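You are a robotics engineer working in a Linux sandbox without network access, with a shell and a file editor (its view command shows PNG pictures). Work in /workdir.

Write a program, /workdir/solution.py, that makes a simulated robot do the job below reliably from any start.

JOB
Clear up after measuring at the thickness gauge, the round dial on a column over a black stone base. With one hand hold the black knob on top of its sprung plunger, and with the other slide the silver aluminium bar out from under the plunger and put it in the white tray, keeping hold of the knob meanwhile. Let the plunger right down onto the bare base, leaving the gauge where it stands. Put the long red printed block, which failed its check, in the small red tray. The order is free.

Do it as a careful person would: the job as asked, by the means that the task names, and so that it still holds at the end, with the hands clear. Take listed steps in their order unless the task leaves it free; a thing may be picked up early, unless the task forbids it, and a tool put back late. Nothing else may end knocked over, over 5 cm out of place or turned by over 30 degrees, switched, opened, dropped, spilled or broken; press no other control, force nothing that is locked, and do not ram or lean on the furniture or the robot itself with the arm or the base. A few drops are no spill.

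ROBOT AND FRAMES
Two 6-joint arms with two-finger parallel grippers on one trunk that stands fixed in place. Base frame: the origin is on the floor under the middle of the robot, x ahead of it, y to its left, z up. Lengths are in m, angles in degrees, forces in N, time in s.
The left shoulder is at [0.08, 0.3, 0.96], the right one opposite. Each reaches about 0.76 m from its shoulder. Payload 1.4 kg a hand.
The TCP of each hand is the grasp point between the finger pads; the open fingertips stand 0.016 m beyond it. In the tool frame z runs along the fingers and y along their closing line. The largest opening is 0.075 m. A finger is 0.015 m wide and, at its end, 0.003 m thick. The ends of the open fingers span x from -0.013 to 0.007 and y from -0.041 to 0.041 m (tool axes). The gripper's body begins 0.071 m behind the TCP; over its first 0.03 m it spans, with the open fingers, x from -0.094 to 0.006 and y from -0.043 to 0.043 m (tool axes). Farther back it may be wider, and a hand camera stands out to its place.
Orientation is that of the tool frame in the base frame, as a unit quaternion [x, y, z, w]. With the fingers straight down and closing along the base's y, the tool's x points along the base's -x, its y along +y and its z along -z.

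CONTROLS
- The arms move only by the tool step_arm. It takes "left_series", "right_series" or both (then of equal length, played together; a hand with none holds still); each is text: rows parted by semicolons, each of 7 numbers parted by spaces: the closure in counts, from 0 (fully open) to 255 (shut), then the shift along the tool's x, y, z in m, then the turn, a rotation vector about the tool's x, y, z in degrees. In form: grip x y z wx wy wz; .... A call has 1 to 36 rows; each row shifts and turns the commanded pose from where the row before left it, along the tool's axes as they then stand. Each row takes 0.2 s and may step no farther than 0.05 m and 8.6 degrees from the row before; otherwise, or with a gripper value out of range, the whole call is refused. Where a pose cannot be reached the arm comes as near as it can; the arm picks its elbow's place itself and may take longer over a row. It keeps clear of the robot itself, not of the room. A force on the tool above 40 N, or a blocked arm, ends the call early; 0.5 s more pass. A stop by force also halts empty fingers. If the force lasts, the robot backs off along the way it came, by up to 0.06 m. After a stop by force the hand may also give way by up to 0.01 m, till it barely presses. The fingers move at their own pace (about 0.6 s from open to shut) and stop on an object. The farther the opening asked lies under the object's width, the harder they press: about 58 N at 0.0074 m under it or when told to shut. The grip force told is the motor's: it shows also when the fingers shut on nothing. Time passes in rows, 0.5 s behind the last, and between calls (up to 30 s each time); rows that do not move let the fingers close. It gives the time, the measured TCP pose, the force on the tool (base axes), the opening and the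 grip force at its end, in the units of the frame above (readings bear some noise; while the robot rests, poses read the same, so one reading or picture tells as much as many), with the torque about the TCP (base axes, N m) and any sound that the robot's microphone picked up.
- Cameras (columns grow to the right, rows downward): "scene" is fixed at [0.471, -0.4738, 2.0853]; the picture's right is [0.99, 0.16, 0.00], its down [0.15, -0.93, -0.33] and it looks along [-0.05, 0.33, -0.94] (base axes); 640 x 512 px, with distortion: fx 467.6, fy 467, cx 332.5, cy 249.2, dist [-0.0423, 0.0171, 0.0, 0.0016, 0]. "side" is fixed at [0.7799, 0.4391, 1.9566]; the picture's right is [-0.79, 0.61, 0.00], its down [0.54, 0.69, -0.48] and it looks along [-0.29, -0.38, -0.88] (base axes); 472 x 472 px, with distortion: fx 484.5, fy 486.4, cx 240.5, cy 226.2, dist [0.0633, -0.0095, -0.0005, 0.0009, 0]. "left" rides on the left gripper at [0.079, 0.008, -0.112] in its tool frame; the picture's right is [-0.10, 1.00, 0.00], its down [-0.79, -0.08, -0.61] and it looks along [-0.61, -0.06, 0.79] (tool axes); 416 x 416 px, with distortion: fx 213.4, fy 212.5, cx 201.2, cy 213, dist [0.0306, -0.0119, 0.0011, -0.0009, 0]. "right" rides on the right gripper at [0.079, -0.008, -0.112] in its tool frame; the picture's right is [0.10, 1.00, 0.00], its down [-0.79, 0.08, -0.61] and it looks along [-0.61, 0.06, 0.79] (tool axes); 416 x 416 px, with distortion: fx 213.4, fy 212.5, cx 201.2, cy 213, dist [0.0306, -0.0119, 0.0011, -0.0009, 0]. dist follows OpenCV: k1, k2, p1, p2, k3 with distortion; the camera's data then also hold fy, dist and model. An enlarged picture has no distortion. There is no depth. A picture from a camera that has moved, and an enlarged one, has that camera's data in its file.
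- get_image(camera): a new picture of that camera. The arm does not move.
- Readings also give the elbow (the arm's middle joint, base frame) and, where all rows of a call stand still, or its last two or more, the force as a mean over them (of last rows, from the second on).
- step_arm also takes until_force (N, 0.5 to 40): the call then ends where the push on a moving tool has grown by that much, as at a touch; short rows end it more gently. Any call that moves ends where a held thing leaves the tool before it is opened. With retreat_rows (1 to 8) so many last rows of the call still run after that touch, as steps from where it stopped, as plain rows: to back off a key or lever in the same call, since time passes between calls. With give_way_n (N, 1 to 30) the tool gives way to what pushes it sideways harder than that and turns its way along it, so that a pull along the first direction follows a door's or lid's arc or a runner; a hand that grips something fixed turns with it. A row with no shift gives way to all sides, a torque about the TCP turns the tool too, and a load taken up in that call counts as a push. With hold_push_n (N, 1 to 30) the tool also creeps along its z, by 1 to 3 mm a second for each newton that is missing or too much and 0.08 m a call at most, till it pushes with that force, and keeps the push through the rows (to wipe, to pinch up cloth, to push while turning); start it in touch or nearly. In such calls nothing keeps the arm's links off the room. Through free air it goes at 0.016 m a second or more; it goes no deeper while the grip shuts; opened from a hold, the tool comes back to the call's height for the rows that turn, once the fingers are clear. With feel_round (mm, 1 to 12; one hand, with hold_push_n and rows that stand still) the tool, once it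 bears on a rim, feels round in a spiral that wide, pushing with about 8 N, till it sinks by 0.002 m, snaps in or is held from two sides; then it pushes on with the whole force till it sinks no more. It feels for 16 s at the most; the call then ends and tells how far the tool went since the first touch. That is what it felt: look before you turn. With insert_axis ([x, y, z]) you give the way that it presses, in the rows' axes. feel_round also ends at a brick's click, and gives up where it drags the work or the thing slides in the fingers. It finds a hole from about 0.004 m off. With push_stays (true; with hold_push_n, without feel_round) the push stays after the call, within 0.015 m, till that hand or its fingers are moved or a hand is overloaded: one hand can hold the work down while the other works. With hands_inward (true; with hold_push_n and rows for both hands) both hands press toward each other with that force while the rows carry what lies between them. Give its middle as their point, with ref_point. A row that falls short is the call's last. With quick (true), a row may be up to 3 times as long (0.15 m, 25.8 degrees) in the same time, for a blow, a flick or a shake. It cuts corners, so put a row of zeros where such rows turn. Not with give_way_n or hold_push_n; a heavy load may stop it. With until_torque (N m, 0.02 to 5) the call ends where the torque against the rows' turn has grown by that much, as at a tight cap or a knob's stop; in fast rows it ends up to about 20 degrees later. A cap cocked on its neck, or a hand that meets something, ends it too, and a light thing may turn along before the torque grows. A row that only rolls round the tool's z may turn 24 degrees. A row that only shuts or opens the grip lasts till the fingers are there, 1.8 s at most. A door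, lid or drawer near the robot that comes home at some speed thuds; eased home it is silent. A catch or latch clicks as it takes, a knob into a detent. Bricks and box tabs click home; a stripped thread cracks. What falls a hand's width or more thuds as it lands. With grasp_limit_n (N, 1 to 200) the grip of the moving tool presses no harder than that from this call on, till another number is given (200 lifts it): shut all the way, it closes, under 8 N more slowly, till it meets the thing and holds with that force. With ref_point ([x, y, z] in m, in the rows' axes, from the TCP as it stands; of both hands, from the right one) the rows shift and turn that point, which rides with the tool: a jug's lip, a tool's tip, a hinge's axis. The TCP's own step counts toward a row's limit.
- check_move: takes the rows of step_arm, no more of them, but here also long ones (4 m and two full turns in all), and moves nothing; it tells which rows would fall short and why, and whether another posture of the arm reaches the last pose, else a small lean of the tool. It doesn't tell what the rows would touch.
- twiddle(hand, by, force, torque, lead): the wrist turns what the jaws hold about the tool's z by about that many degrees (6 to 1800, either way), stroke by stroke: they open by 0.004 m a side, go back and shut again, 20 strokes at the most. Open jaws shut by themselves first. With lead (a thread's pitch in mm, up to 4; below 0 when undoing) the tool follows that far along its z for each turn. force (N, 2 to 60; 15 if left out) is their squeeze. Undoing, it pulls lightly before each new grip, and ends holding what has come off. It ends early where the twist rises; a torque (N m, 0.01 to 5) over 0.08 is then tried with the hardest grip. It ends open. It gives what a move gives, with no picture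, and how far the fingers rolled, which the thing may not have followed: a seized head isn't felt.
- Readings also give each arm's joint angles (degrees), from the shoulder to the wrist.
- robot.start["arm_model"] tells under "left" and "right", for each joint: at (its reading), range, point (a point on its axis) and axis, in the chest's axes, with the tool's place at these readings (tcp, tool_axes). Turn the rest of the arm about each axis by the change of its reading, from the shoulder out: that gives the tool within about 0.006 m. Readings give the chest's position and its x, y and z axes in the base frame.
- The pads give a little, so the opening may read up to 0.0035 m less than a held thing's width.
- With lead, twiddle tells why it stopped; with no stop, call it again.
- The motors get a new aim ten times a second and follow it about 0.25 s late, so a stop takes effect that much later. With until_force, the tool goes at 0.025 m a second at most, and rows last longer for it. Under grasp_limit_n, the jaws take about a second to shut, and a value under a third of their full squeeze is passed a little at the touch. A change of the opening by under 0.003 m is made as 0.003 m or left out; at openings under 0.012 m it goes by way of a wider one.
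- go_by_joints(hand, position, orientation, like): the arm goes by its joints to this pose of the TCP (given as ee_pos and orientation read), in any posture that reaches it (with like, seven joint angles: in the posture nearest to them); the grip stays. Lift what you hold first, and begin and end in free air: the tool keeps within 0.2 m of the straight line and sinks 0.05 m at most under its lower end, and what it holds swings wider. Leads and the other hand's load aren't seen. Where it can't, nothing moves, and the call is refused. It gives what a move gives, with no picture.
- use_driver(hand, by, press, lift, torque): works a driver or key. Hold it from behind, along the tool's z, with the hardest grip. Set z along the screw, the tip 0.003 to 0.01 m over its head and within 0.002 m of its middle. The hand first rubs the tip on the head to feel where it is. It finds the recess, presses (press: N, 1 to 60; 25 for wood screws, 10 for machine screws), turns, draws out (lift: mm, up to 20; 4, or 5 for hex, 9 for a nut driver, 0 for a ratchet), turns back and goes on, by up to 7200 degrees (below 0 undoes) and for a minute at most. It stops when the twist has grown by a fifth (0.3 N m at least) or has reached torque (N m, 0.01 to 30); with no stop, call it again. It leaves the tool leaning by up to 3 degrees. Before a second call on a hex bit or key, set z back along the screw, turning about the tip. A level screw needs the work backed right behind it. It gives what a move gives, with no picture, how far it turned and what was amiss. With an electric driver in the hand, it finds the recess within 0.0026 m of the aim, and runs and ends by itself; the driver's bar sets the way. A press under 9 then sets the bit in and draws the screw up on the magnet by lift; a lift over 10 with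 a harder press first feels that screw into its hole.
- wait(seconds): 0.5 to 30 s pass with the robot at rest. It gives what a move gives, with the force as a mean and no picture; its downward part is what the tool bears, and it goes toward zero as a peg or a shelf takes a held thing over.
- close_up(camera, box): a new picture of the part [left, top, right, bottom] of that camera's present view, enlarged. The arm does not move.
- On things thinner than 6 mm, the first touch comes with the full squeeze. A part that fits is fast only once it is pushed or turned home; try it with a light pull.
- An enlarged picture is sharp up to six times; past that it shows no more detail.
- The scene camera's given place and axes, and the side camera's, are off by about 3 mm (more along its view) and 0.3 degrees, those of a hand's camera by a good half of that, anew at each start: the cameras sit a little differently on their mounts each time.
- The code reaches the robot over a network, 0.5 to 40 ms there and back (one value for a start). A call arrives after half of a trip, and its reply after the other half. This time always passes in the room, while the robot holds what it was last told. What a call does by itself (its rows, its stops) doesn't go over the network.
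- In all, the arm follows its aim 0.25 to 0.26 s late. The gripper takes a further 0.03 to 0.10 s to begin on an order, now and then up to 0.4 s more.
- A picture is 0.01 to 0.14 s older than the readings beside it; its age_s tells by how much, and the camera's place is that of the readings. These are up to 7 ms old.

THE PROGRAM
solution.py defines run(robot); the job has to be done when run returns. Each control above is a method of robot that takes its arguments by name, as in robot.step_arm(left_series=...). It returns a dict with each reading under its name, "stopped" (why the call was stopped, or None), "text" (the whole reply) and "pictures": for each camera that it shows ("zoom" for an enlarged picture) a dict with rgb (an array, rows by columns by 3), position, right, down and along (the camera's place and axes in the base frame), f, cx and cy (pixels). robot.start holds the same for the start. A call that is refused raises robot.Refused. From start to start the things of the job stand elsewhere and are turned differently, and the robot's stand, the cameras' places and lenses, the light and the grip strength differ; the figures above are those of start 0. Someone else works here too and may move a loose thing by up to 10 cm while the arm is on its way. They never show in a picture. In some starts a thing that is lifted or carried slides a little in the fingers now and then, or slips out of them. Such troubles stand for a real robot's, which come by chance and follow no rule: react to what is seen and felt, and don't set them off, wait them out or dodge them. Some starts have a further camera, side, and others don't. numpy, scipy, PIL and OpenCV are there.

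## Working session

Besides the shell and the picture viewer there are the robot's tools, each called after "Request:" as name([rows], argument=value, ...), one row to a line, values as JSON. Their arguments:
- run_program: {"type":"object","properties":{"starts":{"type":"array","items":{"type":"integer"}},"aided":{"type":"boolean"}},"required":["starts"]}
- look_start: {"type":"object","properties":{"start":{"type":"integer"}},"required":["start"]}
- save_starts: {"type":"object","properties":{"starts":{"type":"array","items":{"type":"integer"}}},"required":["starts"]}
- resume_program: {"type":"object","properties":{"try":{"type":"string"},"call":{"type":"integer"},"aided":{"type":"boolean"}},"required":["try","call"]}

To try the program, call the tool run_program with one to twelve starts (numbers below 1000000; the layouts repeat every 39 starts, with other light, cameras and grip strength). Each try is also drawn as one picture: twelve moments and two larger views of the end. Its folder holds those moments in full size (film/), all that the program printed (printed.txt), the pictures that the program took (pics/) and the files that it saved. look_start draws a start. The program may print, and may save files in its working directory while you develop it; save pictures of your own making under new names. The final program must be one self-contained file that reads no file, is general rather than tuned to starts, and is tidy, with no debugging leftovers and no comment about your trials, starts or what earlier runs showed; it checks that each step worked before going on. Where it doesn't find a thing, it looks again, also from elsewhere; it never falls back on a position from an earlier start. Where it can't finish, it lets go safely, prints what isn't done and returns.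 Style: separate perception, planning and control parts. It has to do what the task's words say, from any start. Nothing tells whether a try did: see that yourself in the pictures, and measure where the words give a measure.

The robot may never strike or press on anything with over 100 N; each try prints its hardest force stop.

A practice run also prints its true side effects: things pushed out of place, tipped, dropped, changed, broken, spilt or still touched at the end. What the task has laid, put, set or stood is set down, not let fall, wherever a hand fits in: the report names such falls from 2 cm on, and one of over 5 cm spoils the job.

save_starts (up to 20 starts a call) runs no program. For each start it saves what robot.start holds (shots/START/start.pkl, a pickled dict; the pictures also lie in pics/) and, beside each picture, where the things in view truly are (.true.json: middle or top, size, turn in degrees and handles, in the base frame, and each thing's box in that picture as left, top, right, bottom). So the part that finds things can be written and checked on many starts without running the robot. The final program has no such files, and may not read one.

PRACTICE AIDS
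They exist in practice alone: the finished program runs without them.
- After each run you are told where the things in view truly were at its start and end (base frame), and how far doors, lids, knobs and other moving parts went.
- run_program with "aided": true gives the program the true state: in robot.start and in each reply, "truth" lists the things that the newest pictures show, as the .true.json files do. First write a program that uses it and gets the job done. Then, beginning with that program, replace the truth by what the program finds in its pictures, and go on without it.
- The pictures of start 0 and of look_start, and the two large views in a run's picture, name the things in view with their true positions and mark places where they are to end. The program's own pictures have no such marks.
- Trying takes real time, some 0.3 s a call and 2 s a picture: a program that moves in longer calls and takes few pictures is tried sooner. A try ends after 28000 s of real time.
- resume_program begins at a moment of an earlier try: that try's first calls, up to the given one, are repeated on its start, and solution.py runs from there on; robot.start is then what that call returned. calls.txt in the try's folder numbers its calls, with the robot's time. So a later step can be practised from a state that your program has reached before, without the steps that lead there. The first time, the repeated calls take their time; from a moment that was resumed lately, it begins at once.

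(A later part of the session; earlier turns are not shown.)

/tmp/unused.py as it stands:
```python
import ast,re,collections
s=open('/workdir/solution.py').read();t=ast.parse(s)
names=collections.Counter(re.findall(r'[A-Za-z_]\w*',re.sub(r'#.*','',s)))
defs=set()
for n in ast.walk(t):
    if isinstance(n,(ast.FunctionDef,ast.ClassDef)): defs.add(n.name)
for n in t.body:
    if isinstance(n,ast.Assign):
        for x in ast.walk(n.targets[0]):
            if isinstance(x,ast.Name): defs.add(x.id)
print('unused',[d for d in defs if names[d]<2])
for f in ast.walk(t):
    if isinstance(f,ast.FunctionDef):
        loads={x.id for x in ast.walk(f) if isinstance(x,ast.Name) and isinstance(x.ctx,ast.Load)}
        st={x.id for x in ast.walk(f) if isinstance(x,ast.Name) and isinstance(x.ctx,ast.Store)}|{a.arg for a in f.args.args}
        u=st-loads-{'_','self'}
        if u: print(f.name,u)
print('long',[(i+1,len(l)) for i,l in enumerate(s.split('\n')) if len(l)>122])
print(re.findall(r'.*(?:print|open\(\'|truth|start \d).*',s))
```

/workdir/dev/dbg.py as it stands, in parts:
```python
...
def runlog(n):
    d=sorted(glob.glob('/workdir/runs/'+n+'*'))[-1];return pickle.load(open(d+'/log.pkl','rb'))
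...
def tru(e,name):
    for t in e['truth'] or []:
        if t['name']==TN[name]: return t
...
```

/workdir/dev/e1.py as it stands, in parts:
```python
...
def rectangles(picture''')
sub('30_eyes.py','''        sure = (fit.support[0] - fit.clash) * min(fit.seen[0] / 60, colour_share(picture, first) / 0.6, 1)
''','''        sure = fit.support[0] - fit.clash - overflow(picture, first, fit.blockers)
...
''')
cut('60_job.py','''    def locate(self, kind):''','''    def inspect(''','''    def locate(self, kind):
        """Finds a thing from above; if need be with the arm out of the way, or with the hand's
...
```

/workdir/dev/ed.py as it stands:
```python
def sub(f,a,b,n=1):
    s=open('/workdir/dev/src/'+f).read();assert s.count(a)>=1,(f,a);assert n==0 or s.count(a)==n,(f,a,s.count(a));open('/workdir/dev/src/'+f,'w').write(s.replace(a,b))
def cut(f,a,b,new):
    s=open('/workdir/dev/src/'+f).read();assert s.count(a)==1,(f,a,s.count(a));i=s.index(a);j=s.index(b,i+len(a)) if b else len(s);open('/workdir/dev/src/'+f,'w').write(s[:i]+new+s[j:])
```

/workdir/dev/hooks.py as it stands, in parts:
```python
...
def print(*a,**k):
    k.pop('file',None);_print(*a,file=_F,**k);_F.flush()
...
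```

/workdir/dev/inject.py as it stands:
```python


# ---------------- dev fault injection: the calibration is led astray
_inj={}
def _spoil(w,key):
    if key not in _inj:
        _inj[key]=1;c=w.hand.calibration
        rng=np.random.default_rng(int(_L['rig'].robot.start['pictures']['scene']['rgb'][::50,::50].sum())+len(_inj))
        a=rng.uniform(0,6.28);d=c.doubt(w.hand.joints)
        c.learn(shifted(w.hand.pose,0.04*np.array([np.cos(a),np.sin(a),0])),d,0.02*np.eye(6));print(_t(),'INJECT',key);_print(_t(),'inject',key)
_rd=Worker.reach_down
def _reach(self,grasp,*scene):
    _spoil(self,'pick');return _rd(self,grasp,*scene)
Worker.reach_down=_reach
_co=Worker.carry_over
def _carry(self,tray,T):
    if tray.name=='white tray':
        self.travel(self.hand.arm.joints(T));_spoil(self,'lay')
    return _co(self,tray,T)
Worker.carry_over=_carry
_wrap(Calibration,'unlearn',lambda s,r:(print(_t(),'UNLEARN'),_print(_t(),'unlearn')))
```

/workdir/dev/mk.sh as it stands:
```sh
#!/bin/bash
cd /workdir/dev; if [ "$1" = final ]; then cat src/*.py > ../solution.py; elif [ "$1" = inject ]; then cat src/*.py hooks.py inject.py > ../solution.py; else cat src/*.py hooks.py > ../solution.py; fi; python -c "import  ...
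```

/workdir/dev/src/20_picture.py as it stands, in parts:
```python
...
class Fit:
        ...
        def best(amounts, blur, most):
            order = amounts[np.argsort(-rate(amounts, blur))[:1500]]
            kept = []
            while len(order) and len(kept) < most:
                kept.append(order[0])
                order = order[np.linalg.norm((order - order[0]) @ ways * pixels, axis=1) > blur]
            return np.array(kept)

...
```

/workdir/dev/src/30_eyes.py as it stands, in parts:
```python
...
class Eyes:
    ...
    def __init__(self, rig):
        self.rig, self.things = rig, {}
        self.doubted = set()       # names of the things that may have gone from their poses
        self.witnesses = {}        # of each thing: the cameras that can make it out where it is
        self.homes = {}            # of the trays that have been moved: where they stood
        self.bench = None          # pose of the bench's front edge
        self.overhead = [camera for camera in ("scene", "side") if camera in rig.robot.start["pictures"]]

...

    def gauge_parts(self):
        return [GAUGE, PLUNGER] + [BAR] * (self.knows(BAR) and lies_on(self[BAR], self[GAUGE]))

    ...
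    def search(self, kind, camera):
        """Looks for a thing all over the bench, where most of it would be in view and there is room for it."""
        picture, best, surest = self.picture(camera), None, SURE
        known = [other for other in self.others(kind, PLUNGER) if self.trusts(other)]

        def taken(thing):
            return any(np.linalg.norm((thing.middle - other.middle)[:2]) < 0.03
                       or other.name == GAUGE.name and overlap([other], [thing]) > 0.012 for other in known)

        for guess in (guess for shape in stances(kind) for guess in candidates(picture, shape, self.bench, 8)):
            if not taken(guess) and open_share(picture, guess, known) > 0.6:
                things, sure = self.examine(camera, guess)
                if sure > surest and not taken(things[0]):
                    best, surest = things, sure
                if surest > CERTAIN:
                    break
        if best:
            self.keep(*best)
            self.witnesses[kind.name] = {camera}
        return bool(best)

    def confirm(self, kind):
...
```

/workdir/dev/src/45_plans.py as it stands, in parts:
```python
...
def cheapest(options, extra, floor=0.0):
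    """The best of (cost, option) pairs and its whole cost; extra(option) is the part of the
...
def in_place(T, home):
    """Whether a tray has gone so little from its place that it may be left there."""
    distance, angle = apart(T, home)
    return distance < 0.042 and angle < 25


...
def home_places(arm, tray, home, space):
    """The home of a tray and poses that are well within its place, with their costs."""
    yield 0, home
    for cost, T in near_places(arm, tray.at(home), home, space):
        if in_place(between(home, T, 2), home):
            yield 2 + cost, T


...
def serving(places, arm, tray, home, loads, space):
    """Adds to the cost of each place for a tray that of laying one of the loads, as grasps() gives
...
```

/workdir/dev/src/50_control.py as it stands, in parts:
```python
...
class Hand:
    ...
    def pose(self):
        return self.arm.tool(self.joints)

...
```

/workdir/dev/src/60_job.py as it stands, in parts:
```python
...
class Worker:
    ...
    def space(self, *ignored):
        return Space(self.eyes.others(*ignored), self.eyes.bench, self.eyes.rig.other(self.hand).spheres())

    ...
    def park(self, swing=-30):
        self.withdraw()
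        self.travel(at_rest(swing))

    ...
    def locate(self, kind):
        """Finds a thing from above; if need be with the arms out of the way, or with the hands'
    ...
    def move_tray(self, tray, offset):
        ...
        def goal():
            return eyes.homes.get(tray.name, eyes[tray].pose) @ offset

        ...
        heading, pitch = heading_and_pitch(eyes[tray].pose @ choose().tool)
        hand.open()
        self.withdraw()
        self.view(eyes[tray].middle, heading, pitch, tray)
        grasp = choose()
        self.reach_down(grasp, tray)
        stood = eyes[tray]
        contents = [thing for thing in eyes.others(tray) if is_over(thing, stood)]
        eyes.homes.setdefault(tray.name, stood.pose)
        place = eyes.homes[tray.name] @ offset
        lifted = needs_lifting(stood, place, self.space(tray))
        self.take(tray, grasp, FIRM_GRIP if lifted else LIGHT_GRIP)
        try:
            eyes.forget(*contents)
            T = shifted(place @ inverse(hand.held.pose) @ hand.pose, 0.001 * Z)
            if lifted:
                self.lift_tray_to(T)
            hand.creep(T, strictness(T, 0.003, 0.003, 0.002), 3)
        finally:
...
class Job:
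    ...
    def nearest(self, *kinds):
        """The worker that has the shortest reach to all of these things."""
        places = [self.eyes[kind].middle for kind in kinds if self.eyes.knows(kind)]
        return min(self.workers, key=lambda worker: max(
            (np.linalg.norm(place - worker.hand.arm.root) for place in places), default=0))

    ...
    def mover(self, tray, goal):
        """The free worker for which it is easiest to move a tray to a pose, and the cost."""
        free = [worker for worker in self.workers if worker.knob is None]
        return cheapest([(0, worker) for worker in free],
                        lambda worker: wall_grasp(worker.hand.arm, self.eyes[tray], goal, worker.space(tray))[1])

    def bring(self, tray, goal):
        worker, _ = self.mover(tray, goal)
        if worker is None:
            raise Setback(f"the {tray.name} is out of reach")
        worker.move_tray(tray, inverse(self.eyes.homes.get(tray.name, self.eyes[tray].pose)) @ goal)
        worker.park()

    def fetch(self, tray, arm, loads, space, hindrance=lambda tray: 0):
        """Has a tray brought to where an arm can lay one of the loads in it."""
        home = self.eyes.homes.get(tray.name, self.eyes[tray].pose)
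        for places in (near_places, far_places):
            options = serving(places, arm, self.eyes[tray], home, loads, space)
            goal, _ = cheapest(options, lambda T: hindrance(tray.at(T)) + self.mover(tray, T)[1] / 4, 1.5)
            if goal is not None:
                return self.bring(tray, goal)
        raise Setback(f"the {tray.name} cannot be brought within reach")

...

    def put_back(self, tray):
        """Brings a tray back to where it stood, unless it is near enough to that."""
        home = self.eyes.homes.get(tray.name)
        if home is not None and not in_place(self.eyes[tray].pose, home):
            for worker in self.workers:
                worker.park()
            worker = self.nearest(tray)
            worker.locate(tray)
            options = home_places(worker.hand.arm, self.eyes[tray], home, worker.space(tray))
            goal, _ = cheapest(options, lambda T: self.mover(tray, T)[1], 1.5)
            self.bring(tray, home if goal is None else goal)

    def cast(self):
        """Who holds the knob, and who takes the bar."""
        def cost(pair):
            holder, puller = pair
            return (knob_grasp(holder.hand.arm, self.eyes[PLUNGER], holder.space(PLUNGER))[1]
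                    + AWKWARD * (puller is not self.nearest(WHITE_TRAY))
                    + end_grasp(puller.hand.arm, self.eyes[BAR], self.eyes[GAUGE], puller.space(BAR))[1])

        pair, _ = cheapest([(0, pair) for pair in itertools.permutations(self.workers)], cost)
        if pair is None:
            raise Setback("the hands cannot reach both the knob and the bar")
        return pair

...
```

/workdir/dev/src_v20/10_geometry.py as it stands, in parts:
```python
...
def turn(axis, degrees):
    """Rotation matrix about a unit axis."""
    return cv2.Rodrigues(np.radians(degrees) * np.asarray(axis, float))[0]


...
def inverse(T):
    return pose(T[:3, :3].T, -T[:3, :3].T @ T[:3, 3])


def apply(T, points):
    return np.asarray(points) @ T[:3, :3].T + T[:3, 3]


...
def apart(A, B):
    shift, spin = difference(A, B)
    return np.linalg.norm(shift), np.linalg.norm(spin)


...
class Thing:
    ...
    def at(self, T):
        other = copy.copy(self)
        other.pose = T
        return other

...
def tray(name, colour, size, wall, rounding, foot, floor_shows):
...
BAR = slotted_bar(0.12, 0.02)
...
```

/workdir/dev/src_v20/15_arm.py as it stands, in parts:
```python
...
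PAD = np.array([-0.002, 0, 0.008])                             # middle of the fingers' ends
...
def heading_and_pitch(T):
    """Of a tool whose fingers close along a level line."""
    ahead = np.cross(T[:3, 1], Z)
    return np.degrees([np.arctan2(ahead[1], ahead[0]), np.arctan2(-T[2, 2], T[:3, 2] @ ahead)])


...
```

```bash
cd /workdir/dev; export OMP_NUM_THREADS=1; grep -n "homes" src/*.py; cat > /tmp/e.py <<'E'
from ed import *
sub('30_eyes.py','''        self.homes = {}            # of the trays that have been moved: where they stood
''','''        self.homes = {}            # of each thing: where it was first seen
        self.handled = set()       # names of the trays that a hand has moved
''')
sub('30_eyes.py','''    def gauge_parts(self):''','''    def home(self, tray):
        """Where a tray belongs. Unless it has been moved, by whomever, its latest pose tells that best."""
        now = self[tray].pose
        first = min((self.homes[tray.name] @ pose(turn(Z, yaw)) for yaw in (0, 180)), key=lambda T: apart(T, now)[1])
        return first if tray.name in self.handled or 0.03 < apart(first, now)[0] < 0.12 else now

    def gauge_parts(self):''')
sub('30_eyes.py','''            self.witnesses[kind.name] = {camera}
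''','''            self.witnesses[kind.name] = {camera}
            self.homes.setdefault(kind.name, best[0].pose)
''')
sub('60_job.py','''            return eyes.homes.get(tray.name, eyes[tray].pose) @ offset''','''            return eyes.home(tray) @ offset''')
sub('60_job.py','''        eyes.homes.setdefault(tray.name, stood.pose)
        place = eyes.homes[tray.name] @ offset
''','''        place, eyes.homes[tray.name] = goal(), eyes.home(tray)
        eyes.handled.add(tray.name)
''')
sub('60_job.py','''inverse(self.eyes.homes.get(tray.name, self.eyes[tray].pose)) @ goal)''','''inverse(self.eyes.home(tray)) @ goal)''')
sub('60_job.py','''        home = self.eyes.homes.get(tray.name, self.eyes[tray].pose)
        for places in (near_places, far_places):
            options = serving(places, arm, self.eyes[tray], home, loads, space)''','''        for places in (near_places, far_places):
            options = serving(places, arm, self.eyes[tray], self.eyes.home(tray), loads, space)''')
cut('60_job.py','''    def put_back(self, tray):''','''    def cast(self):''','''    def put_back(self, tray):
        """Brings a tray that a hand has moved back to its home, unless it is near enough to that."""
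        eyes = self.eyes
        if tray.name in eyes.handled and not in_place(eyes[tray].pose, eyes.home(tray)):
            for worker in self.workers:
                worker.park()
            worker = self.nearest(tray)
            worker.locate(tray)
            options = home_places(worker.hand.arm, eyes[tray], eyes.home(tray), worker.space(tray))
            goal, _ = cheapest(options, lambda T: self.mover(tray, T)[1], 1.5)
            self.bring(tray, eyes.home(tray) if goal is None else goal)

''')
E
PYTHONPATH=.:$PYTHONPATH python /tmp/e.py; grep -n "def move_tray" -A50 src/60_job.py; awk 'length>120' src/*.py
```

```text
src/30_eyes.py:109:        self.homes = {}            # of the trays that have been moved: where they stood
src/60_job.py:322:            return eyes.homes.get(tray.name, eyes[tray].pose) @ offset
src/60_job.py:338:        eyes.homes.setdefault(tray.name, stood.pose)
src/60_job.py:339:        place = eyes.homes[tray.name] @ offset
src/60_job.py:553:        worker.move_tray(tray, inverse(self.eyes.homes.get(tray.name, self.eyes[tray].pose)) @ goal)
src/60_job.py:558:        home = self.eyes.homes.get(tray.name, self.eyes[tray].pose)
src/60_job.py:598:        home = self.eyes.homes.get(tray.name)
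316:    def move_tray(self, tray, offset):
317-        """Pinches a wall of a tray and slides it to a pose, given in the frame of its home; round
318-        what is in the way, it is carried."""
319-        hand, eyes = self.hand, self.eyes
320-
321-        def goal():
322-            return eyes.home(tray) @ offset
323-
324-        def choose():
325-            grasp, _ = wall_grasp(hand.arm, eyes[tray], goal(), self.space(tray))
326-            if grasp is None:
327-                raise Setback(f"the {tray.name} is out of reach")
328-            return grasp
329-
330-        heading, pitch = heading_and_pitch(eyes[tray].pose @ choose().tool)
331-        hand.open()
332-        self.withdraw()
333-        self.view(eyes[tray].middle, heading, pitch, tray)
334-        grasp = choose()
335-        self.reach_down(grasp, tray)
336-        stood = eyes[tray]
337-        contents = [thing for thing in eyes.others(tray) if is_over(thing, stood)]
338-        place, eyes.homes[tray.name] = goal(), eyes.home(tray)
339-        eyes.handled.add(tray.name)
340-        lifted = needs_lifting(stood, place, self.space(tray))
341-        self.take(tray, grasp, FIRM_GRIP if lifted else LIGHT_GRIP)
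342-        try:
343-            eyes.forget(*contents)
344-            T = shifted(place @ inverse(hand.held.pose) @ hand.pose, 0.001 * Z)
345-            if lifted:
346-                self.lift_tray_to(T)
347-            hand.creep(T, strictness(T, 0.003, 0.003, 0.002), 3)
348-        finally:
349-            eyes.keep(self.fallen())
350-            eyes.keep(*(thing.at(eyes[tray].pose @ inverse(stood.pose) @ thing.pose) for thing in contents))
351-            hand.open(WALL_GAP - 0.008)
352-        self.rise_from(tray)
353-        self.look(tray, spread=0.004)
354-        if max(np.divide(apart(eyes[tray].pose, place), (0.015, 10))) > 1:
355-            raise Setback(f"the {tray.name} has not come along")
356-
357-    # ---- the knob
358-
359-    def choose_grip(self):
360-        grip, _ = knob_grasp(self.hand.arm, self.eyes[PLUNGER], self.space(PLUNGER))
361-        if grip is None:
362-            raise Setback("the knob is out of reach")
363-        return grip
364-
365-    def spheres_at_knob(self):
366-        return self.hand.arm.spheres(self.hand.arm.joints(self.choose_grip()), hand_spheres(KNOB_WIDTH))
```

```bash
cd /workdir/dev; rm -rf src_v21; cp -r src src_v21; ./mk.sh
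```

```text
2844 ../solution.py
```

Request:
run_program(starts=[823,748,617,824], aided=true)

```text
start 823: the program ran to its end; ended at 348 s after 272 calls; force stops 0; side effects: none; picture: runs/050_start823/film.png
truly, at the start (base frame, m): thickness gauge lifting knob middle [0.547, -0.32, 1.087], slid to 0.0195 (shut 0.0, open 0.04); profile offcut middle [0.552, -0.31, 0.91], turned -90.0 degrees; flake tray middle [0.699, -0.152, 0.88], turned -23.0 degrees; rough printed block middle [0.622, -0.587, 0.872], turned 72.0 degrees; red parts tray middle [0.621, -0.712, 0.873], turned 180.0 degrees; thickness gauge zero button middle [0.53, -0.32, 1.003], slid to -0.0 (shut 0.0, open 0.003); thickness gauge middle [0.58, -0.32, 0.975], turned -90.0 degrees; assembly bench swatches drawer middle [0.696, 0.33, 0.745], slid to 0.0 (shut 0.0, open 0.33); thickness gauge power switch middle [0.61, -0.32, 1.037], turned to -12.0 degrees (shut -12.0, open 12.0); flexible printed bumper middle [0.8, 0.27, 0.87]; flexible printed bumper middle [0.8, 0.37, 0.87]; assembly bench fittings drawer middle [0.696, -0.22, 0.745], slid to 0.0 (shut 0.0, open 0.33)
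truly, at the end (base frame, m): thickness gauge lifting knob middle [0.547, -0.32, 1.067], slid to -0.0 (shut 0.0, open 0.04); profile offcut middle [0.702, -0.16, 0.874], turned -74.0 degrees; flake tray middle [0.699, -0.156, 0.88], turned -23.0 degrees; rough printed block middle [0.617, -0.713, 0.876], turned 88.0 degrees; red parts tray middle [0.616, -0.714, 0.873], turned 177.0 degrees; thickness gauge zero button middle [0.53, -0.32, 1.003], slid to -0.0 (shut 0.0, open 0.003); thickness gauge middle [0.58, -0.32, 0.975], turned -90.0 degrees; thickness gauge power switch middle [0.61, -0.32, 1.037], turned to -12.0 degrees (shut -12.0, open 12.0)
truly, parts that move: thickness gauge lifting knob slides from 0 (shut) to 40 (open) mm: 19.5 at the start, -0 to 34.8 on the way, -0 at the end; thickness gauge zero button slides from 0 (shut) to 3 (open) mm: -0 at the start, -0 to -0 on the way, -0 at the end; assembly bench swatches drawer slides from 0 (shut) to 330 (open) mm: 0 at the start, 0 to 0 on the way, 0 at the end; thickness gauge power switch turns from -12 (shut) to 12 (open) degrees: -12 at the start, -12 to -12 on the way, -12 at the end; assembly bench fittings drawer slides from 0 (shut) to 330 (open) mm: 0 at the start, 0 to 0 on the way, 0 at the end; assembly bench prints drawer slides from 0 (shut) to 330 (open) mm: 0 at the start, 0 to 0 on the way, 0 at the end; cell tester cradle spring contact slides from 0 (shut) to 5 (open) mm: -0 at the start, -0 to -0 on the way, -0 at the end; second printed roller bearing slides from 0 (shut) to 6 (open) mm: 0 at the start, 0 to 0 on the way, 0 at the end

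start 748: the program ran to its end; ended at 522 s after 348 calls; force stops 0; side effects: none; picture: runs/050_start748/film.png
truly, at the start (base frame, m): thickness gauge lifting knob middle [0.497, -0.37, 1.087], slid to 0.0195 (shut 0.0, open 0.04); profile offcut middle [0.502, -0.36, 0.91], turned -90.0 degrees; flake tray middle [0.656, -0.219, 0.88], turned 177.0 degrees; rough printed block middle [0.665, -0.595, 0.872], turned -144.0 degrees; red parts tray middle [0.596, -0.72, 0.873], turned -164.0 degrees; assembly bench swatches drawer middle [0.646, 0.28, 0.745], slid to 0.0 (shut 0.0, open 0.33); flexible printed bumper middle [0.75, 0.32, 0.87]; flexible printed bumper middle [0.75, 0.22, 0.87]; thickness gauge zero button middle [0.48, -0.37, 1.003], slid to -0.0 (shut 0.0, open 0.003); thickness gauge middle [0.53, -0.37, 0.975], turned -90.0 degrees; spool rewinder crank middle [0.835, 0.287, 0.934], turned to 0.0 degrees (shut 0.0, open 360.0); printed housing middle [0.79, 0.1, 0.869], turned -90.0 degrees
truly, at the end (base frame, m): thickness gauge lifting knob middle [0.497, -0.371, 1.067], slid to -0.0 (shut 0.0, open 0.04); profile offcut middle [0.659, -0.221, 0.874], turned -51.0 degrees; flake tray middle [0.657, -0.221, 0.88], turned 177.0 degrees; rough printed block middle [0.579, -0.706, 0.876], turned -98.0 degrees; red parts tray middle [0.578, -0.708, 0.873], turned 174.0 degrees; thickness gauge zero button middle [0.48, -0.371, 1.003], slid to -0.0 (shut 0.0, open 0.003); thickness gauge middle [0.53, -0.371, 0.975], turned -90.0 degrees; thickness gauge power switch middle [0.559, -0.371, 1.037], turned to -12.0 degrees (shut -12.0, open 12.0)
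truly, parts that move: thickness gauge lifting knob slides from 0 (shut) to 40 (open) mm: 19.5 at the start, -0 to 30.4 on the way, -0 at the end; assembly bench swatches drawer slides from 0 (shut) to 330 (open) mm: 0 at the start, 0 to 0 on the way, 0 at the end; thickness gauge zero button slides from 0 (shut) to 3 (open) mm: -0 at the start, -0 to -0 on the way, -0 at the end; spool rewinder crank turns from 0 (shut) to 360 (open) degrees: 0 at the start, 0 to 0 on the way, 0 at the end; thickness gauge power switch turns from -12 (shut) to 12 (open) degrees: -12 at the start, -12 to -12 on the way, -12 at the end; assembly bench fittings drawer slides from 0 (shut) to 330 (open) mm: 0 at the start, 0 to 0 on the way, 0 at the end; assembly bench prints drawer slides from 0 (shut) to 330 (open) mm: 0 at the start, 0 to 0 on the way, 0 at the end; second printed roller bearing slides from 0 (shut) to 6 (open) mm: 0 at the start, 0 to 0 on the way, 0 at the end
  28.2 the block or the red tray is out of reach
 311.6 a move ended early (stopped in row 6 (left hand): the held thing left the tool; the comman
 363.8 a move ended early (stopped in row 6 (left hand): the held thing left the tool; the comman

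start 617: the program ran to its end; ended at 256 s after 197 calls; force stops 0; side effects: none; picture: runs/050_start617/film.png
truly, at the start (base frame, m): thickness gauge lifting knob middle [0.547, -0.32, 1.087], slid to 0.0195 (shut 0.0, open 0.04); profile offcut middle [0.552, -0.31, 0.91], turned -90.0 degrees; flake tray middle [0.611, -0.04, 0.88], turned 111.0 degrees; rough printed block middle [0.554, -0.512, 0.872], turned 37.0 degrees; red parts tray middle [0.647, -0.713, 0.873], turned 24.0 degrees; thickness gauge zero button middle [0.53, -0.32, 1.003], slid to -0.0 (shut 0.0, open 0.003); thickness gauge middle [0.58, -0.32, 0.975], turned -90.0 degrees; assembly bench swatches drawer middle [0.696, 0.33, 0.745], slid to 0.0 (shut 0.0, open 0.33); thickness gauge power switch middle [0.61, -0.32, 1.037], turned to -12.0 degrees (shut -12.0, open 12.0); flexible printed bumper middle [0.8, 0.27, 0.87]; assembly bench fittings drawer middle [0.696, -0.22, 0.745], slid to 0.0 (shut 0.0, open 0.33)
truly, at the end (base frame, m): thickness gauge lifting knob middle [0.547, -0.32, 1.067], slid to -0.0 (shut 0.0, open 0.04); profile offcut middle [0.616, -0.039, 0.874], turned -15.0 degrees; flake tray middle [0.611, -0.04, 0.88], turned 111.0 degrees; rough printed block middle [0.56, -0.669, 0.876], turned -66.0 degrees; red parts tray middle [0.562, -0.669, 0.873], turned 24.0 degrees; thickness gauge zero button middle [0.531, -0.32, 1.003], slid to -0.0 (shut 0.0, open 0.003); thickness gauge middle [0.58, -0.32, 0.975], turned -90.0 degrees; thickness gauge power switch middle [0.61, -0.32, 1.037], turned to -12.0 degrees (shut -12.0, open 12.0)
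truly, parts that move: thickness gauge lifting knob slides from 0 (shut) to 40 (open) mm: 19.5 at the start, -0 to 30.4 on the way, -0 at the end; thickness gauge zero button slides from 0 (shut) to 3 (open) mm: -0 at the start, -0 to -0 on the way, -0 at the end; assembly bench swatches drawer slides from 0 (shut) to 330 (open) mm: 0 at the start, 0 to 0 on the way, 0 at the end; thickness gauge power switch turns from -12 (shut) to 12 (open) degrees: -12 at the start, -12 to -12 on the way, -12 at the end; assembly bench fittings drawer slides from 0 (shut) to 330 (open) mm: 0 at the start, 0 to 0 on the way, 0 at the end; assembly bench prints drawer slides from 0 (shut) to 330 (open) mm: 0 at the start, 0 to 0 on the way, 0 at the end; second printed roller bearing slides from 0 (shut) to 6 (open) mm: 0 at the start, 0 to 0 on the way, 0 at the end; first printed roller bearing slides from 0 (shut) to 6 (open) mm: 0 at the start, 0 to 0 on the way, 0 at the end
   6.2 the block or the red tray is out of reach
  45.3 the red tray is not where it was

start 824: the program ran to its end; ended at 298 s after 240 calls; force stops 0; side effects: none; picture: runs/050_start824/film.png
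truly, at the start (base frame, m): thickness gauge lifting knob middle [0.497, 0.08, 1.087], slid to 0.0195 (shut 0.0, open 0.04); profile offcut middle [0.502, 0.09, 0.91], turned -90.0 degrees; flake tray middle [0.563, 0.304, 0.88], turned 153.0 degrees; rough printed block middle [0.566, -0.276, 0.872], turned 180.0 degrees; red parts tray middle [0.483, -0.324, 0.873], turned 174.0 degrees; thickness gauge middle [0.53, 0.08, 0.975], turned -90.0 degrees; assembly bench prints drawer middle [0.646, -0.37, 0.745], slid to 0.0 (shut 0.0, open 0.33); assembly bench fittings drawer middle [0.646, 0.18, 0.745], slid to 0.0 (shut 0.0, open 0.33); thickness gauge power switch middle [0.56, 0.08, 1.037], turned to -12.0 degrees (shut -12.0, open 12.0); printed gear middle [0.76, 0.37, 0.869], turned -90.0 degrees; battery cell middle [0.765, -0.36, 0.869], turned -90.0 degrees; ribbon roll middle [0.78, -0.24, 0.881], turned -90.0 degrees; first printed roller bearing middle [0.79, 0.28, 0.879], slid to 0.0 (shut 0.0, open 0.006); printed roller middle [0.79, 0.28, 0.868], turned -90.0 degrees; battery cell middle [0.765, -0.45, 0.869], turned -90.0 degrees; printed bracket middle [0.75, 0.12, 0.877], turned -90.0 degrees
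truly, at the end (base frame, m): thickness gauge lifting knob middle [0.497, 0.08, 1.067], slid to -0.0 (shut 0.0, open 0.04); profile offcut middle [0.57, 0.306, 0.874], turned 27.0 degrees; flake tray middle [0.563, 0.304, 0.88], turned 153.0 degrees; rough printed block middle [0.485, -0.324, 0.876], turned -95.0 degrees; red parts tray middle [0.487, -0.325, 0.873], turned 176.0 degrees; thickness gauge zero button middle [0.48, 0.08, 1.003], slid to -0.0 (shut 0.0, open 0.003); thickness gauge middle [0.53, 0.08, 0.975], turned -90.0 degrees; thickness gauge power switch middle [0.56, 0.08, 1.037], turned to -12.0 degrees (shut -12.0, open 12.0); assembly bench prints drawer middle [0.646, -0.37, 0.745], slid to 0.0 (shut 0.0, open 0.33)
truly, parts that move: thickness gauge lifting knob slides from 0 (shut) to 40 (open) mm: 19.5 at the start, -0 to 32.6 on the way, -0 at the end; assembly bench prints drawer slides from 0 (shut) to 330 (open) mm: 0 at the start, 0 to 0 on the way, 0 at the end; assembly bench fittings drawer slides from 0 (shut) to 330 (open) mm: 0 at the start, 0 to 0 on the way, 0 at the end; thickness gauge power switch turns from -12 (shut) to 12 (open) degrees: -12 at the start, -12 to -12 on the way, -12 at the end; first printed roller bearing slides from 0 (shut) to 6 (open) mm: 0 at the start, 0 to 0 on the way, 0 at the end; thickness gauge zero button slides from 0 (shut) to 3 (open) mm: -0 at the start, -0 to -0 on the way, -0 at the end; second printed roller bearing slides from 0 (shut) to 6 (open) mm: 0 at the start, 0 to 0 on the way, 0 at the end; second printed housing brass insert slides from 0 (shut) to 6 (open) mm: 0 at the start, 0 to 0 on the way, 0 at the end
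  34.8 the block is not where it was
  60.4 the block is not where it was
```

```bash
cd /workdir/dev; export OMP_NUM_THREADS=1; awk '$1+0>=255 && $1+0<=400' ../runs/050_start748/log.txt | cut -c1-190; cat > /tmp/f.py <<'E'
from dbg import *
L=runlog('050_start748')
for k,e in enumerate(L['fits']):
    t=tru(e,'bar')
    if t and 270<e['t']<420:
        T=e['hands']['left'][0];b=[x for n,x in e['end']+e['bl'] if n=='bar']
        print(k,e['t'],np.round(t['centre'],3),round(t['yaw']),'pad',np.round(apply(T,PAD),3),np.round(heading_and_pitch(T)),'open %.3f'%e['hands']['left'][3],b and np.round(BAR.at(b[0]).middle,3))
E
PYTHONPATH=.:$PYTHONPATH python /tmp/f.py
```

```text
 259.3    settle l 8 [-0.5  2.2 -0.6] -> [-1.9  1.9 -5.3] 3.4
 259.3   look#50 l gauge,bar,plunger 2 [0.59 0.75 0.18] [438 142   9] corr [ 2.   2.1 -0.5] [0.1 0.  0.2] own [ 0.2  0.3 -0.  -0.  -0.5 -0.6  0.2]
 261.2    creep l 1 len 7 off [3.8] F [5.5, -6.5, -0.9]
 263.0    settle l 2 [-0.9 -1.2  4.3] -> [-0.1  0.3  0.8] 0.5
 263.0   look#51 l gauge,bar,plunger 3 [0.57 0.75 0.45] [448 128  27] corr [ 0.5  0.4 -0.5] [0.1 0.  0.1] own [-0.   0.1  0.   0.  -0.1  0.  -0.1]
 263.0 move_plunger r 
 268.0    settle r 3 [ 0.3 -0.4  4.6] -> [ 0.2 -0.   2.4] 1.2
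 268.0    creep r 5 len 12 off [0.3 0.5 0.3 0.4 0.2] F [-4.4, 1.5, -4.8]
 268.0 slide_bar_out l 
 268.0 take_end l 
 274.5    creep l 7 len 39 off [0.1 1.4 1.  2.1 2.6 4.5 1. ] F [0.8, 0.3, 0.3]
 274.5 take l bar
 277.1    grip l (40,) 19.4 35.2
 277.1    load 0.12/11 0.00/0 [0. 0. 0.] 0.0
 277.1   look#52 l gauge,plunger 2 [0.54 0.49] [360  25] corr [-0.4  0.1  0.3] [-0. -0. -0.] own [-0.   0.4 -0.4  0.1]
 286.9    settle l 2 [-1.5  3.   1.3] -> [-1.1  1.9  1.6] 0.8
 286.9    creep l 9 len 42 off [0.4 0.1 0.3 0.9 1.1 1.5 1.2 1.4 1.5] F [4.5, -6.8, -1.4]
 286.9 let_go l 
 288.0    open l ['40.0'] 40.4 0.0
 288.0 close_in l 
 288.0   look#53 l gauge,bar,plunger 2 [0.62 0.57 0.18] [398  74  26] corr [ 0.8 -2.1  2.2] [-0.6  0.5  0.1] own [-1.  -0.   0.1 -0.  -0.3  0.4 -0.3]
 288.0    plan end_grasp w20 o40 hp[180.  28.] x48 c2.8
 288.0 align l gauge,bar,plunger
 293.1    creep l 4 len 5 off [4.4 5.9 2.8 1.4] F [-9.8, 13.9, -1.1]
 295.9    settle l 3 [ 1.4 -2.5 -0.9] -> [-0.2 -0.2  0. ] 0.3
 295.9   look#54 l gauge,bar,plunger 2 [0.51 0.75 0.39] [438  57  39] corr [-1.1  0.5 -1.3] [ 0.3 -0.7 -0.2] own [-0.3 -0.  -0.1 -0.   0.1 -0.1  0.1]
 299.2    settle l 3 [ 2.2 -2.2  1.3] -> [ 0.4  0.4 -0.9] 0.9
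 299.2   look#55 l gauge,bar,plunger 3 [0.5  0.74 0.4 ] [462  57  45] corr [-0.6  0.4  0.1] [-0.3 -0.1 -0.1] own [ 0.2 -0.  -0.1  0.   0.4 -0.4  0.2]
 299.2 take_end l 
 299.2 take l bar
 301.7    grip l (40,) 19.3 35.0
 301.7    load 0.72/36 0.71/37 [-0.   0.   1.3] 0.8
 301.7   look#56 l gauge,plunger 1 [0.56 0.18] [356  19] corr [-0.2  0.3 -0.5] [ 0.   0.1 -0. ] own [-0.   0.1 -0.3  0.2]
 309.5    creep l 7 len 41 off [0.5 0.9 1.  1.8 2.6 4.1 3.7] F [3.2, -4.6, -1.9]
 309.5 depart l 
 311.6 SETBACK a move ended early (stopped in row 6 (left hand): the held thing left the tool; the commanded pose is now the measured one)
 311.6 recover l 
 312.9    open l ['25.0'] 25.0 0.1
 312.9 recover r 
 312.9 trace l bar
 312.9 inspect l bar
 314.2    open l [] 75.0 0.2
 315.8   look#57 l gauge 1 [0.62] [652] corr [ 3.1 -1.9 -0.4] [-0.2 -0.3  0.5] own [-0.9  1.  -0.5]
 315.8   round#58 0.021 False 0.03/452 [ 0.484 -0.249  0.874] tilt 27
 315.8   round#59 0.054 True 0.88/413 [ 0.509 -0.266  0.87 ] tilt 0
 315.8 put l bar,white tray
 315.8 trace l bar
 315.8 locate l bar
 315.8 pick l bar,white tray
 315.8 locate l white tray
 315.8   examine#60 scene white tray 0.89 [ 0.546 -0.124  0.88 ] 86 [0.89]
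 315.8    plan choose_grasp w20 o65 hp[150.  30.] x32
 344.4    open l [] 75.0 0.1
 344.4 view l bar
 345.8   look#61 l bar 1 [0.77] [807] corr [-1.2 -0.2  0.8] [-0.   0.  -0.2] own [ 0.5 -0.1  0.4]
 345.8   examine#62 scene white tray 0.89 [ 0.546 -0.124  0.88 ] 86 [0.89]
 345.8    plan choose_grasp w20 o65 hp[150.  30.] x32
 345.8 reach_down l bar
 347.9    open l ['64.7'] 65.0 0.1
 350.2   look#63 l bar 1 [0.9] [759] corr [ 0.6  1.7 -0. ] [-0.   0.1  0.1] own [-0.  -0.3  0.1]
 350.2 align l bar
 352.4    creep l 2 len 13 off [0.2 1. ] F [-4.3, 4.0, 1.0]
 353.3    settle l 1 [ 0.8 -0.2 -2.5] -> [ 0.9 -0.1  1.3] 0.6
 353.3   look#64 l bar 1 [0.8] [816] corr [ 0.1 -0.2 -0.2] [ 0. -0. -0.] own [-0.   0.1  0. ]
 353.3 descend l 
 354.6    creep l 1 len 7 off [0.7] F [1.0, -1.8, 1.6]
 355.8    creep l 1 len 9 off [1.7] F [8.6, -11.8, -0.3]
 356.7    creep l 1 len 7 off [1.7] F [-1.4, 2.3, 0.3]
 356.7 take l bar
 359.4    grip l (40,) 19.9 36.5
 359.4 depart l 
 361.2 lay l white tray
 361.2 carry_over l white tray
 363.8 SETBACK a move ended early (stopped in row 6 (left hand): the held thing left the tool; the commanded pose is now the measured one)
 363.8 recover l 
 364.9    open l ['25.0'] 25.0 0.1
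 367.0 recover r 
 367.0 trace l bar
 367.0 inspect l bar
 368.3    open l [] 74.6 0.1
 371.3   look#65 l white tray 1 [0.77] [385] corr [-2.3 -1.2  0.9] [ 0.1 -0.1 -0.1] own [ 0.6  0.2 -0.4]
 371.3   round#66 0.021 False 0.53/513 [ 0.528 -0.226  0.875] tilt 15
 371.3   round#67 0.054 True 0.80/383 [ 0.511 -0.239  0.87 ] tilt 0
 371.3 put l bar,white tray
 371.3 trace l bar
 371.3 locate l bar
 371.3   examine#68 scene bar 0.81 [ 0.512 -0.244  0.87 ] 133 [0.81]
 371.3 pick l bar,white tray
 371.3 locate l white tray
 371.3   examine#69 scene white tray 0.89 [ 0.546 -0.124  0.88 ] 87 [0.89]
 371.3    plan choose_grasp w20 o32 hp[180.  35.] x53
 393.9    open l [] 74.6 0.1
 393.9 view l bar
 395.5   look#70 l bar 1 [0.69] [680] corr [ 1.3  0.7 -0. ] [-0.2 -0.2  0.2] own [-0.1 -0.3  0. ]
 395.5   examine#71 scene white tray 0.90 [ 0.546 -0.124  0.88 ] 86 [0.9]
 395.5    plan choose_grasp w20 o32 hp[180.  35.] x53
 395.5 reach_down l bar
 399.0    open l ['32.0'] 31.6 0.1
52 277.1 [ 0.496 -0.375  0.91 ] -57 pad [ 0.466 -0.326  0.913] [-57.  14.] open 0.019 [ 0.486 -0.356  0.91 ]
53 288.0 [ 0.472 -0.344  0.91 ] -57 pad [ 0.441 -0.293  0.912] [-57.  15.] open 0.040 [ 0.466 -0.33   0.908]
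54 295.9 [ 0.472 -0.344  0.91 ] -57 pad [ 0.441 -0.292  0.916] [-57.  28.] open 0.040 [ 0.469 -0.334  0.911]
55 299.2 [ 0.472 -0.344  0.91 ] -57 pad [ 0.442 -0.294  0.917] [-58.  27.] open 0.040 [ 0.468 -0.334  0.91 ]
56 301.7 [ 0.472 -0.344  0.91 ] -57 pad [ 0.441 -0.293  0.913] [-58.  27.] open 0.019 [ 0.467 -0.334  0.911]
57 315.8 [ 0.514 -0.276  0.87 ] -15 pad [ 0.445 -0.211  0.942] [-53.  35.] open 0.075 [ 0.488 -0.272  0.893]
58 315.8 [ 0.514 -0.276  0.87 ] -15 pad [ 0.448 -0.213  0.942] [-52.  35.] open 0.075 [ 0.484 -0.249  0.874]
59 315.8 [ 0.514 -0.276  0.87 ] -15 pad [ 0.448 -0.213  0.942] [-52.  35.] open 0.075 [ 0.509 -0.266  0.87 ]
60 315.8 [ 0.514 -0.276  0.87 ] -15 pad [ 0.448 -0.213  0.942] [-52.  35.] open 0.075 [ 0.509 -0.266  0.87 ]
61 345.8 [ 0.514 -0.276  0.87 ] -15 pad [ 0.445 -0.195  0.943] [-48.  39.] open 0.075 [ 0.512 -0.266  0.869]
62 345.8 [ 0.514 -0.276  0.87 ] -15 pad [ 0.444 -0.196  0.944] [-48.  38.] open 0.075 [ 0.511 -0.266  0.87 ]
63 350.2 [ 0.514 -0.276  0.87 ] -15 pad [ 0.479 -0.258  0.912] [-46.  29.] open 0.065 [ 0.51  -0.268  0.87 ]
64 353.3 [ 0.514 -0.276  0.87 ] -15 pad [ 0.478 -0.258  0.899] [-45.  30.] open 0.065 [ 0.51  -0.266  0.87 ]
65 371.3 [ 0.517 -0.251  0.87 ] -47 pad [ 0.461 -0.133  0.977] [-47.  41.] open 0.075 [ 0.525 -0.201  0.901]
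66 371.3 [ 0.517 -0.251  0.87 ] -47 pad [ 0.459 -0.134  0.978] [-47.  41.] open 0.075 [ 0.528 -0.226  0.875]
67 371.3 [ 0.517 -0.251  0.87 ] -47 pad [ 0.459 -0.134  0.978] [-47.  41.] open 0.075 [ 0.511 -0.239  0.87 ]
68 371.3 [ 0.517 -0.251  0.87 ] -47 pad [ 0.459 -0.134  0.978] [-47.  41.] open 0.075 [ 0.512 -0.244  0.87 ]
69 371.3 [ 0.517 -0.251  0.87 ] -47 pad [ 0.459 -0.134  0.978] [-47.  41.] open 0.075 [ 0.511 -0.239  0.87 ]
70 395.5 [ 0.517 -0.251  0.87 ] -47 pad [ 0.444 -0.165  0.946] [-48.  35.] open 0.075 [ 0.509 -0.241  0.869]
71 395.5 [ 0.517 -0.251  0.87 ] -47 pad [ 0.446 -0.164  0.946] [-47.  34.] open 0.075 [ 0.511 -0.24   0.87 ]
72 400.6 [ 0.517 -0.251  0.87 ] -47 pad [ 0.474 -0.2    0.906] [-47.  35.] open 0.032 [ 0.514 -0.24   0.87 ]
73 401.8 [ 0.517 -0.251  0.87 ] -47 pad [ 0.474 -0.201  0.899] [-47.  35.] open 0.032 [ 0.513 -0.24   0.87 ]
74 415.2 [ 0.554 -0.132  0.935] -57 pad [ 0.521 -0.077  0.951] [-58.  45.] open 0.019 [ 0.548 -0.121  0.936]
75 418.3 [ 0.554 -0.131  0.927] -57 pad [ 0.522 -0.077  0.942] [-58.  45.] open 0.019 [ 0.549 -0.12   0.927]
```

```bash
cd /workdir/dev; ls; cat mk.sh; ./mk.sh final; python /tmp/unused.py; awk 'length>120' src/*.py; wc ../solution.py; cp ../solution.py final_v21.py
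```

```text
a3.py
a4.py
base.py
blind.py
cal1.py
cal2.py
cal3.py
cal4.py
d1.py
d2.py
dbg.py
e1.py
e2.py
e20.py
e21.py
e3.py
e4.py
e5.py
e6.py
e7.py
e8.py
ed.py
em.py
f1.py
f2.py
f3.py
f4.py
final_v17.py
final_v18.py
final_v20.py
fl.py
fl2.py
fv.py
g1.py
gb.py
herr.pkl
hooks.py
hp.py
ih.py
ih2.py
inject.py
inject_drop.py
inject_moved.py
kin0.py
lay.py
mk.sh
mont.py
o1
o2
p1.py
p2.py
p3.py
q1.py
q10.py
q11.py
q12.py
q13.py
q14.py
q15.py
q16.py
q2.py
q3.py
q4.py
q5.py
q6.py
q7.py
q8.py
q9.py
r1.py
r2.py
resume.py
src
src_v10
src_v11
src_v12
src_v13
src_v14
src_v15
src_v16
src_v17
src_v18
src_v19
src_v20
src_v21
t1.py
tri.py
v1.py
v2.py
v3.py
v4.py
v5.py
v6.py
v7.py
x1.py
x2.py
zm.py
#!/bin/bash
cd /workdir/dev; if [ "$1" = final ]; then cat src/*.py > ../solution.py; elif [ "$1" = inject ]; then cat src/*.py hooks.py inject.py > ../solution.py; else cat src/*.py hooks.py > ../solution.py; fi; python -c "import ast;ast.parse(open('/workdir/solution.py').read())"; wc -l ../solution.py
2724 ../solution.py
unused ['__getitem__']
own_edges {'eye'}
hides {'eye'}
own_edges {'eye'}
long []
['    """Whether the middle of a thing is over the footprint of another."""', '    """Poses on the bench at which the picture shows the thing\'s footprint at the given height."""', '            print(f"Not done: {what}, because {setback}.")']
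  2724  15876 132009 ../solution.py
```

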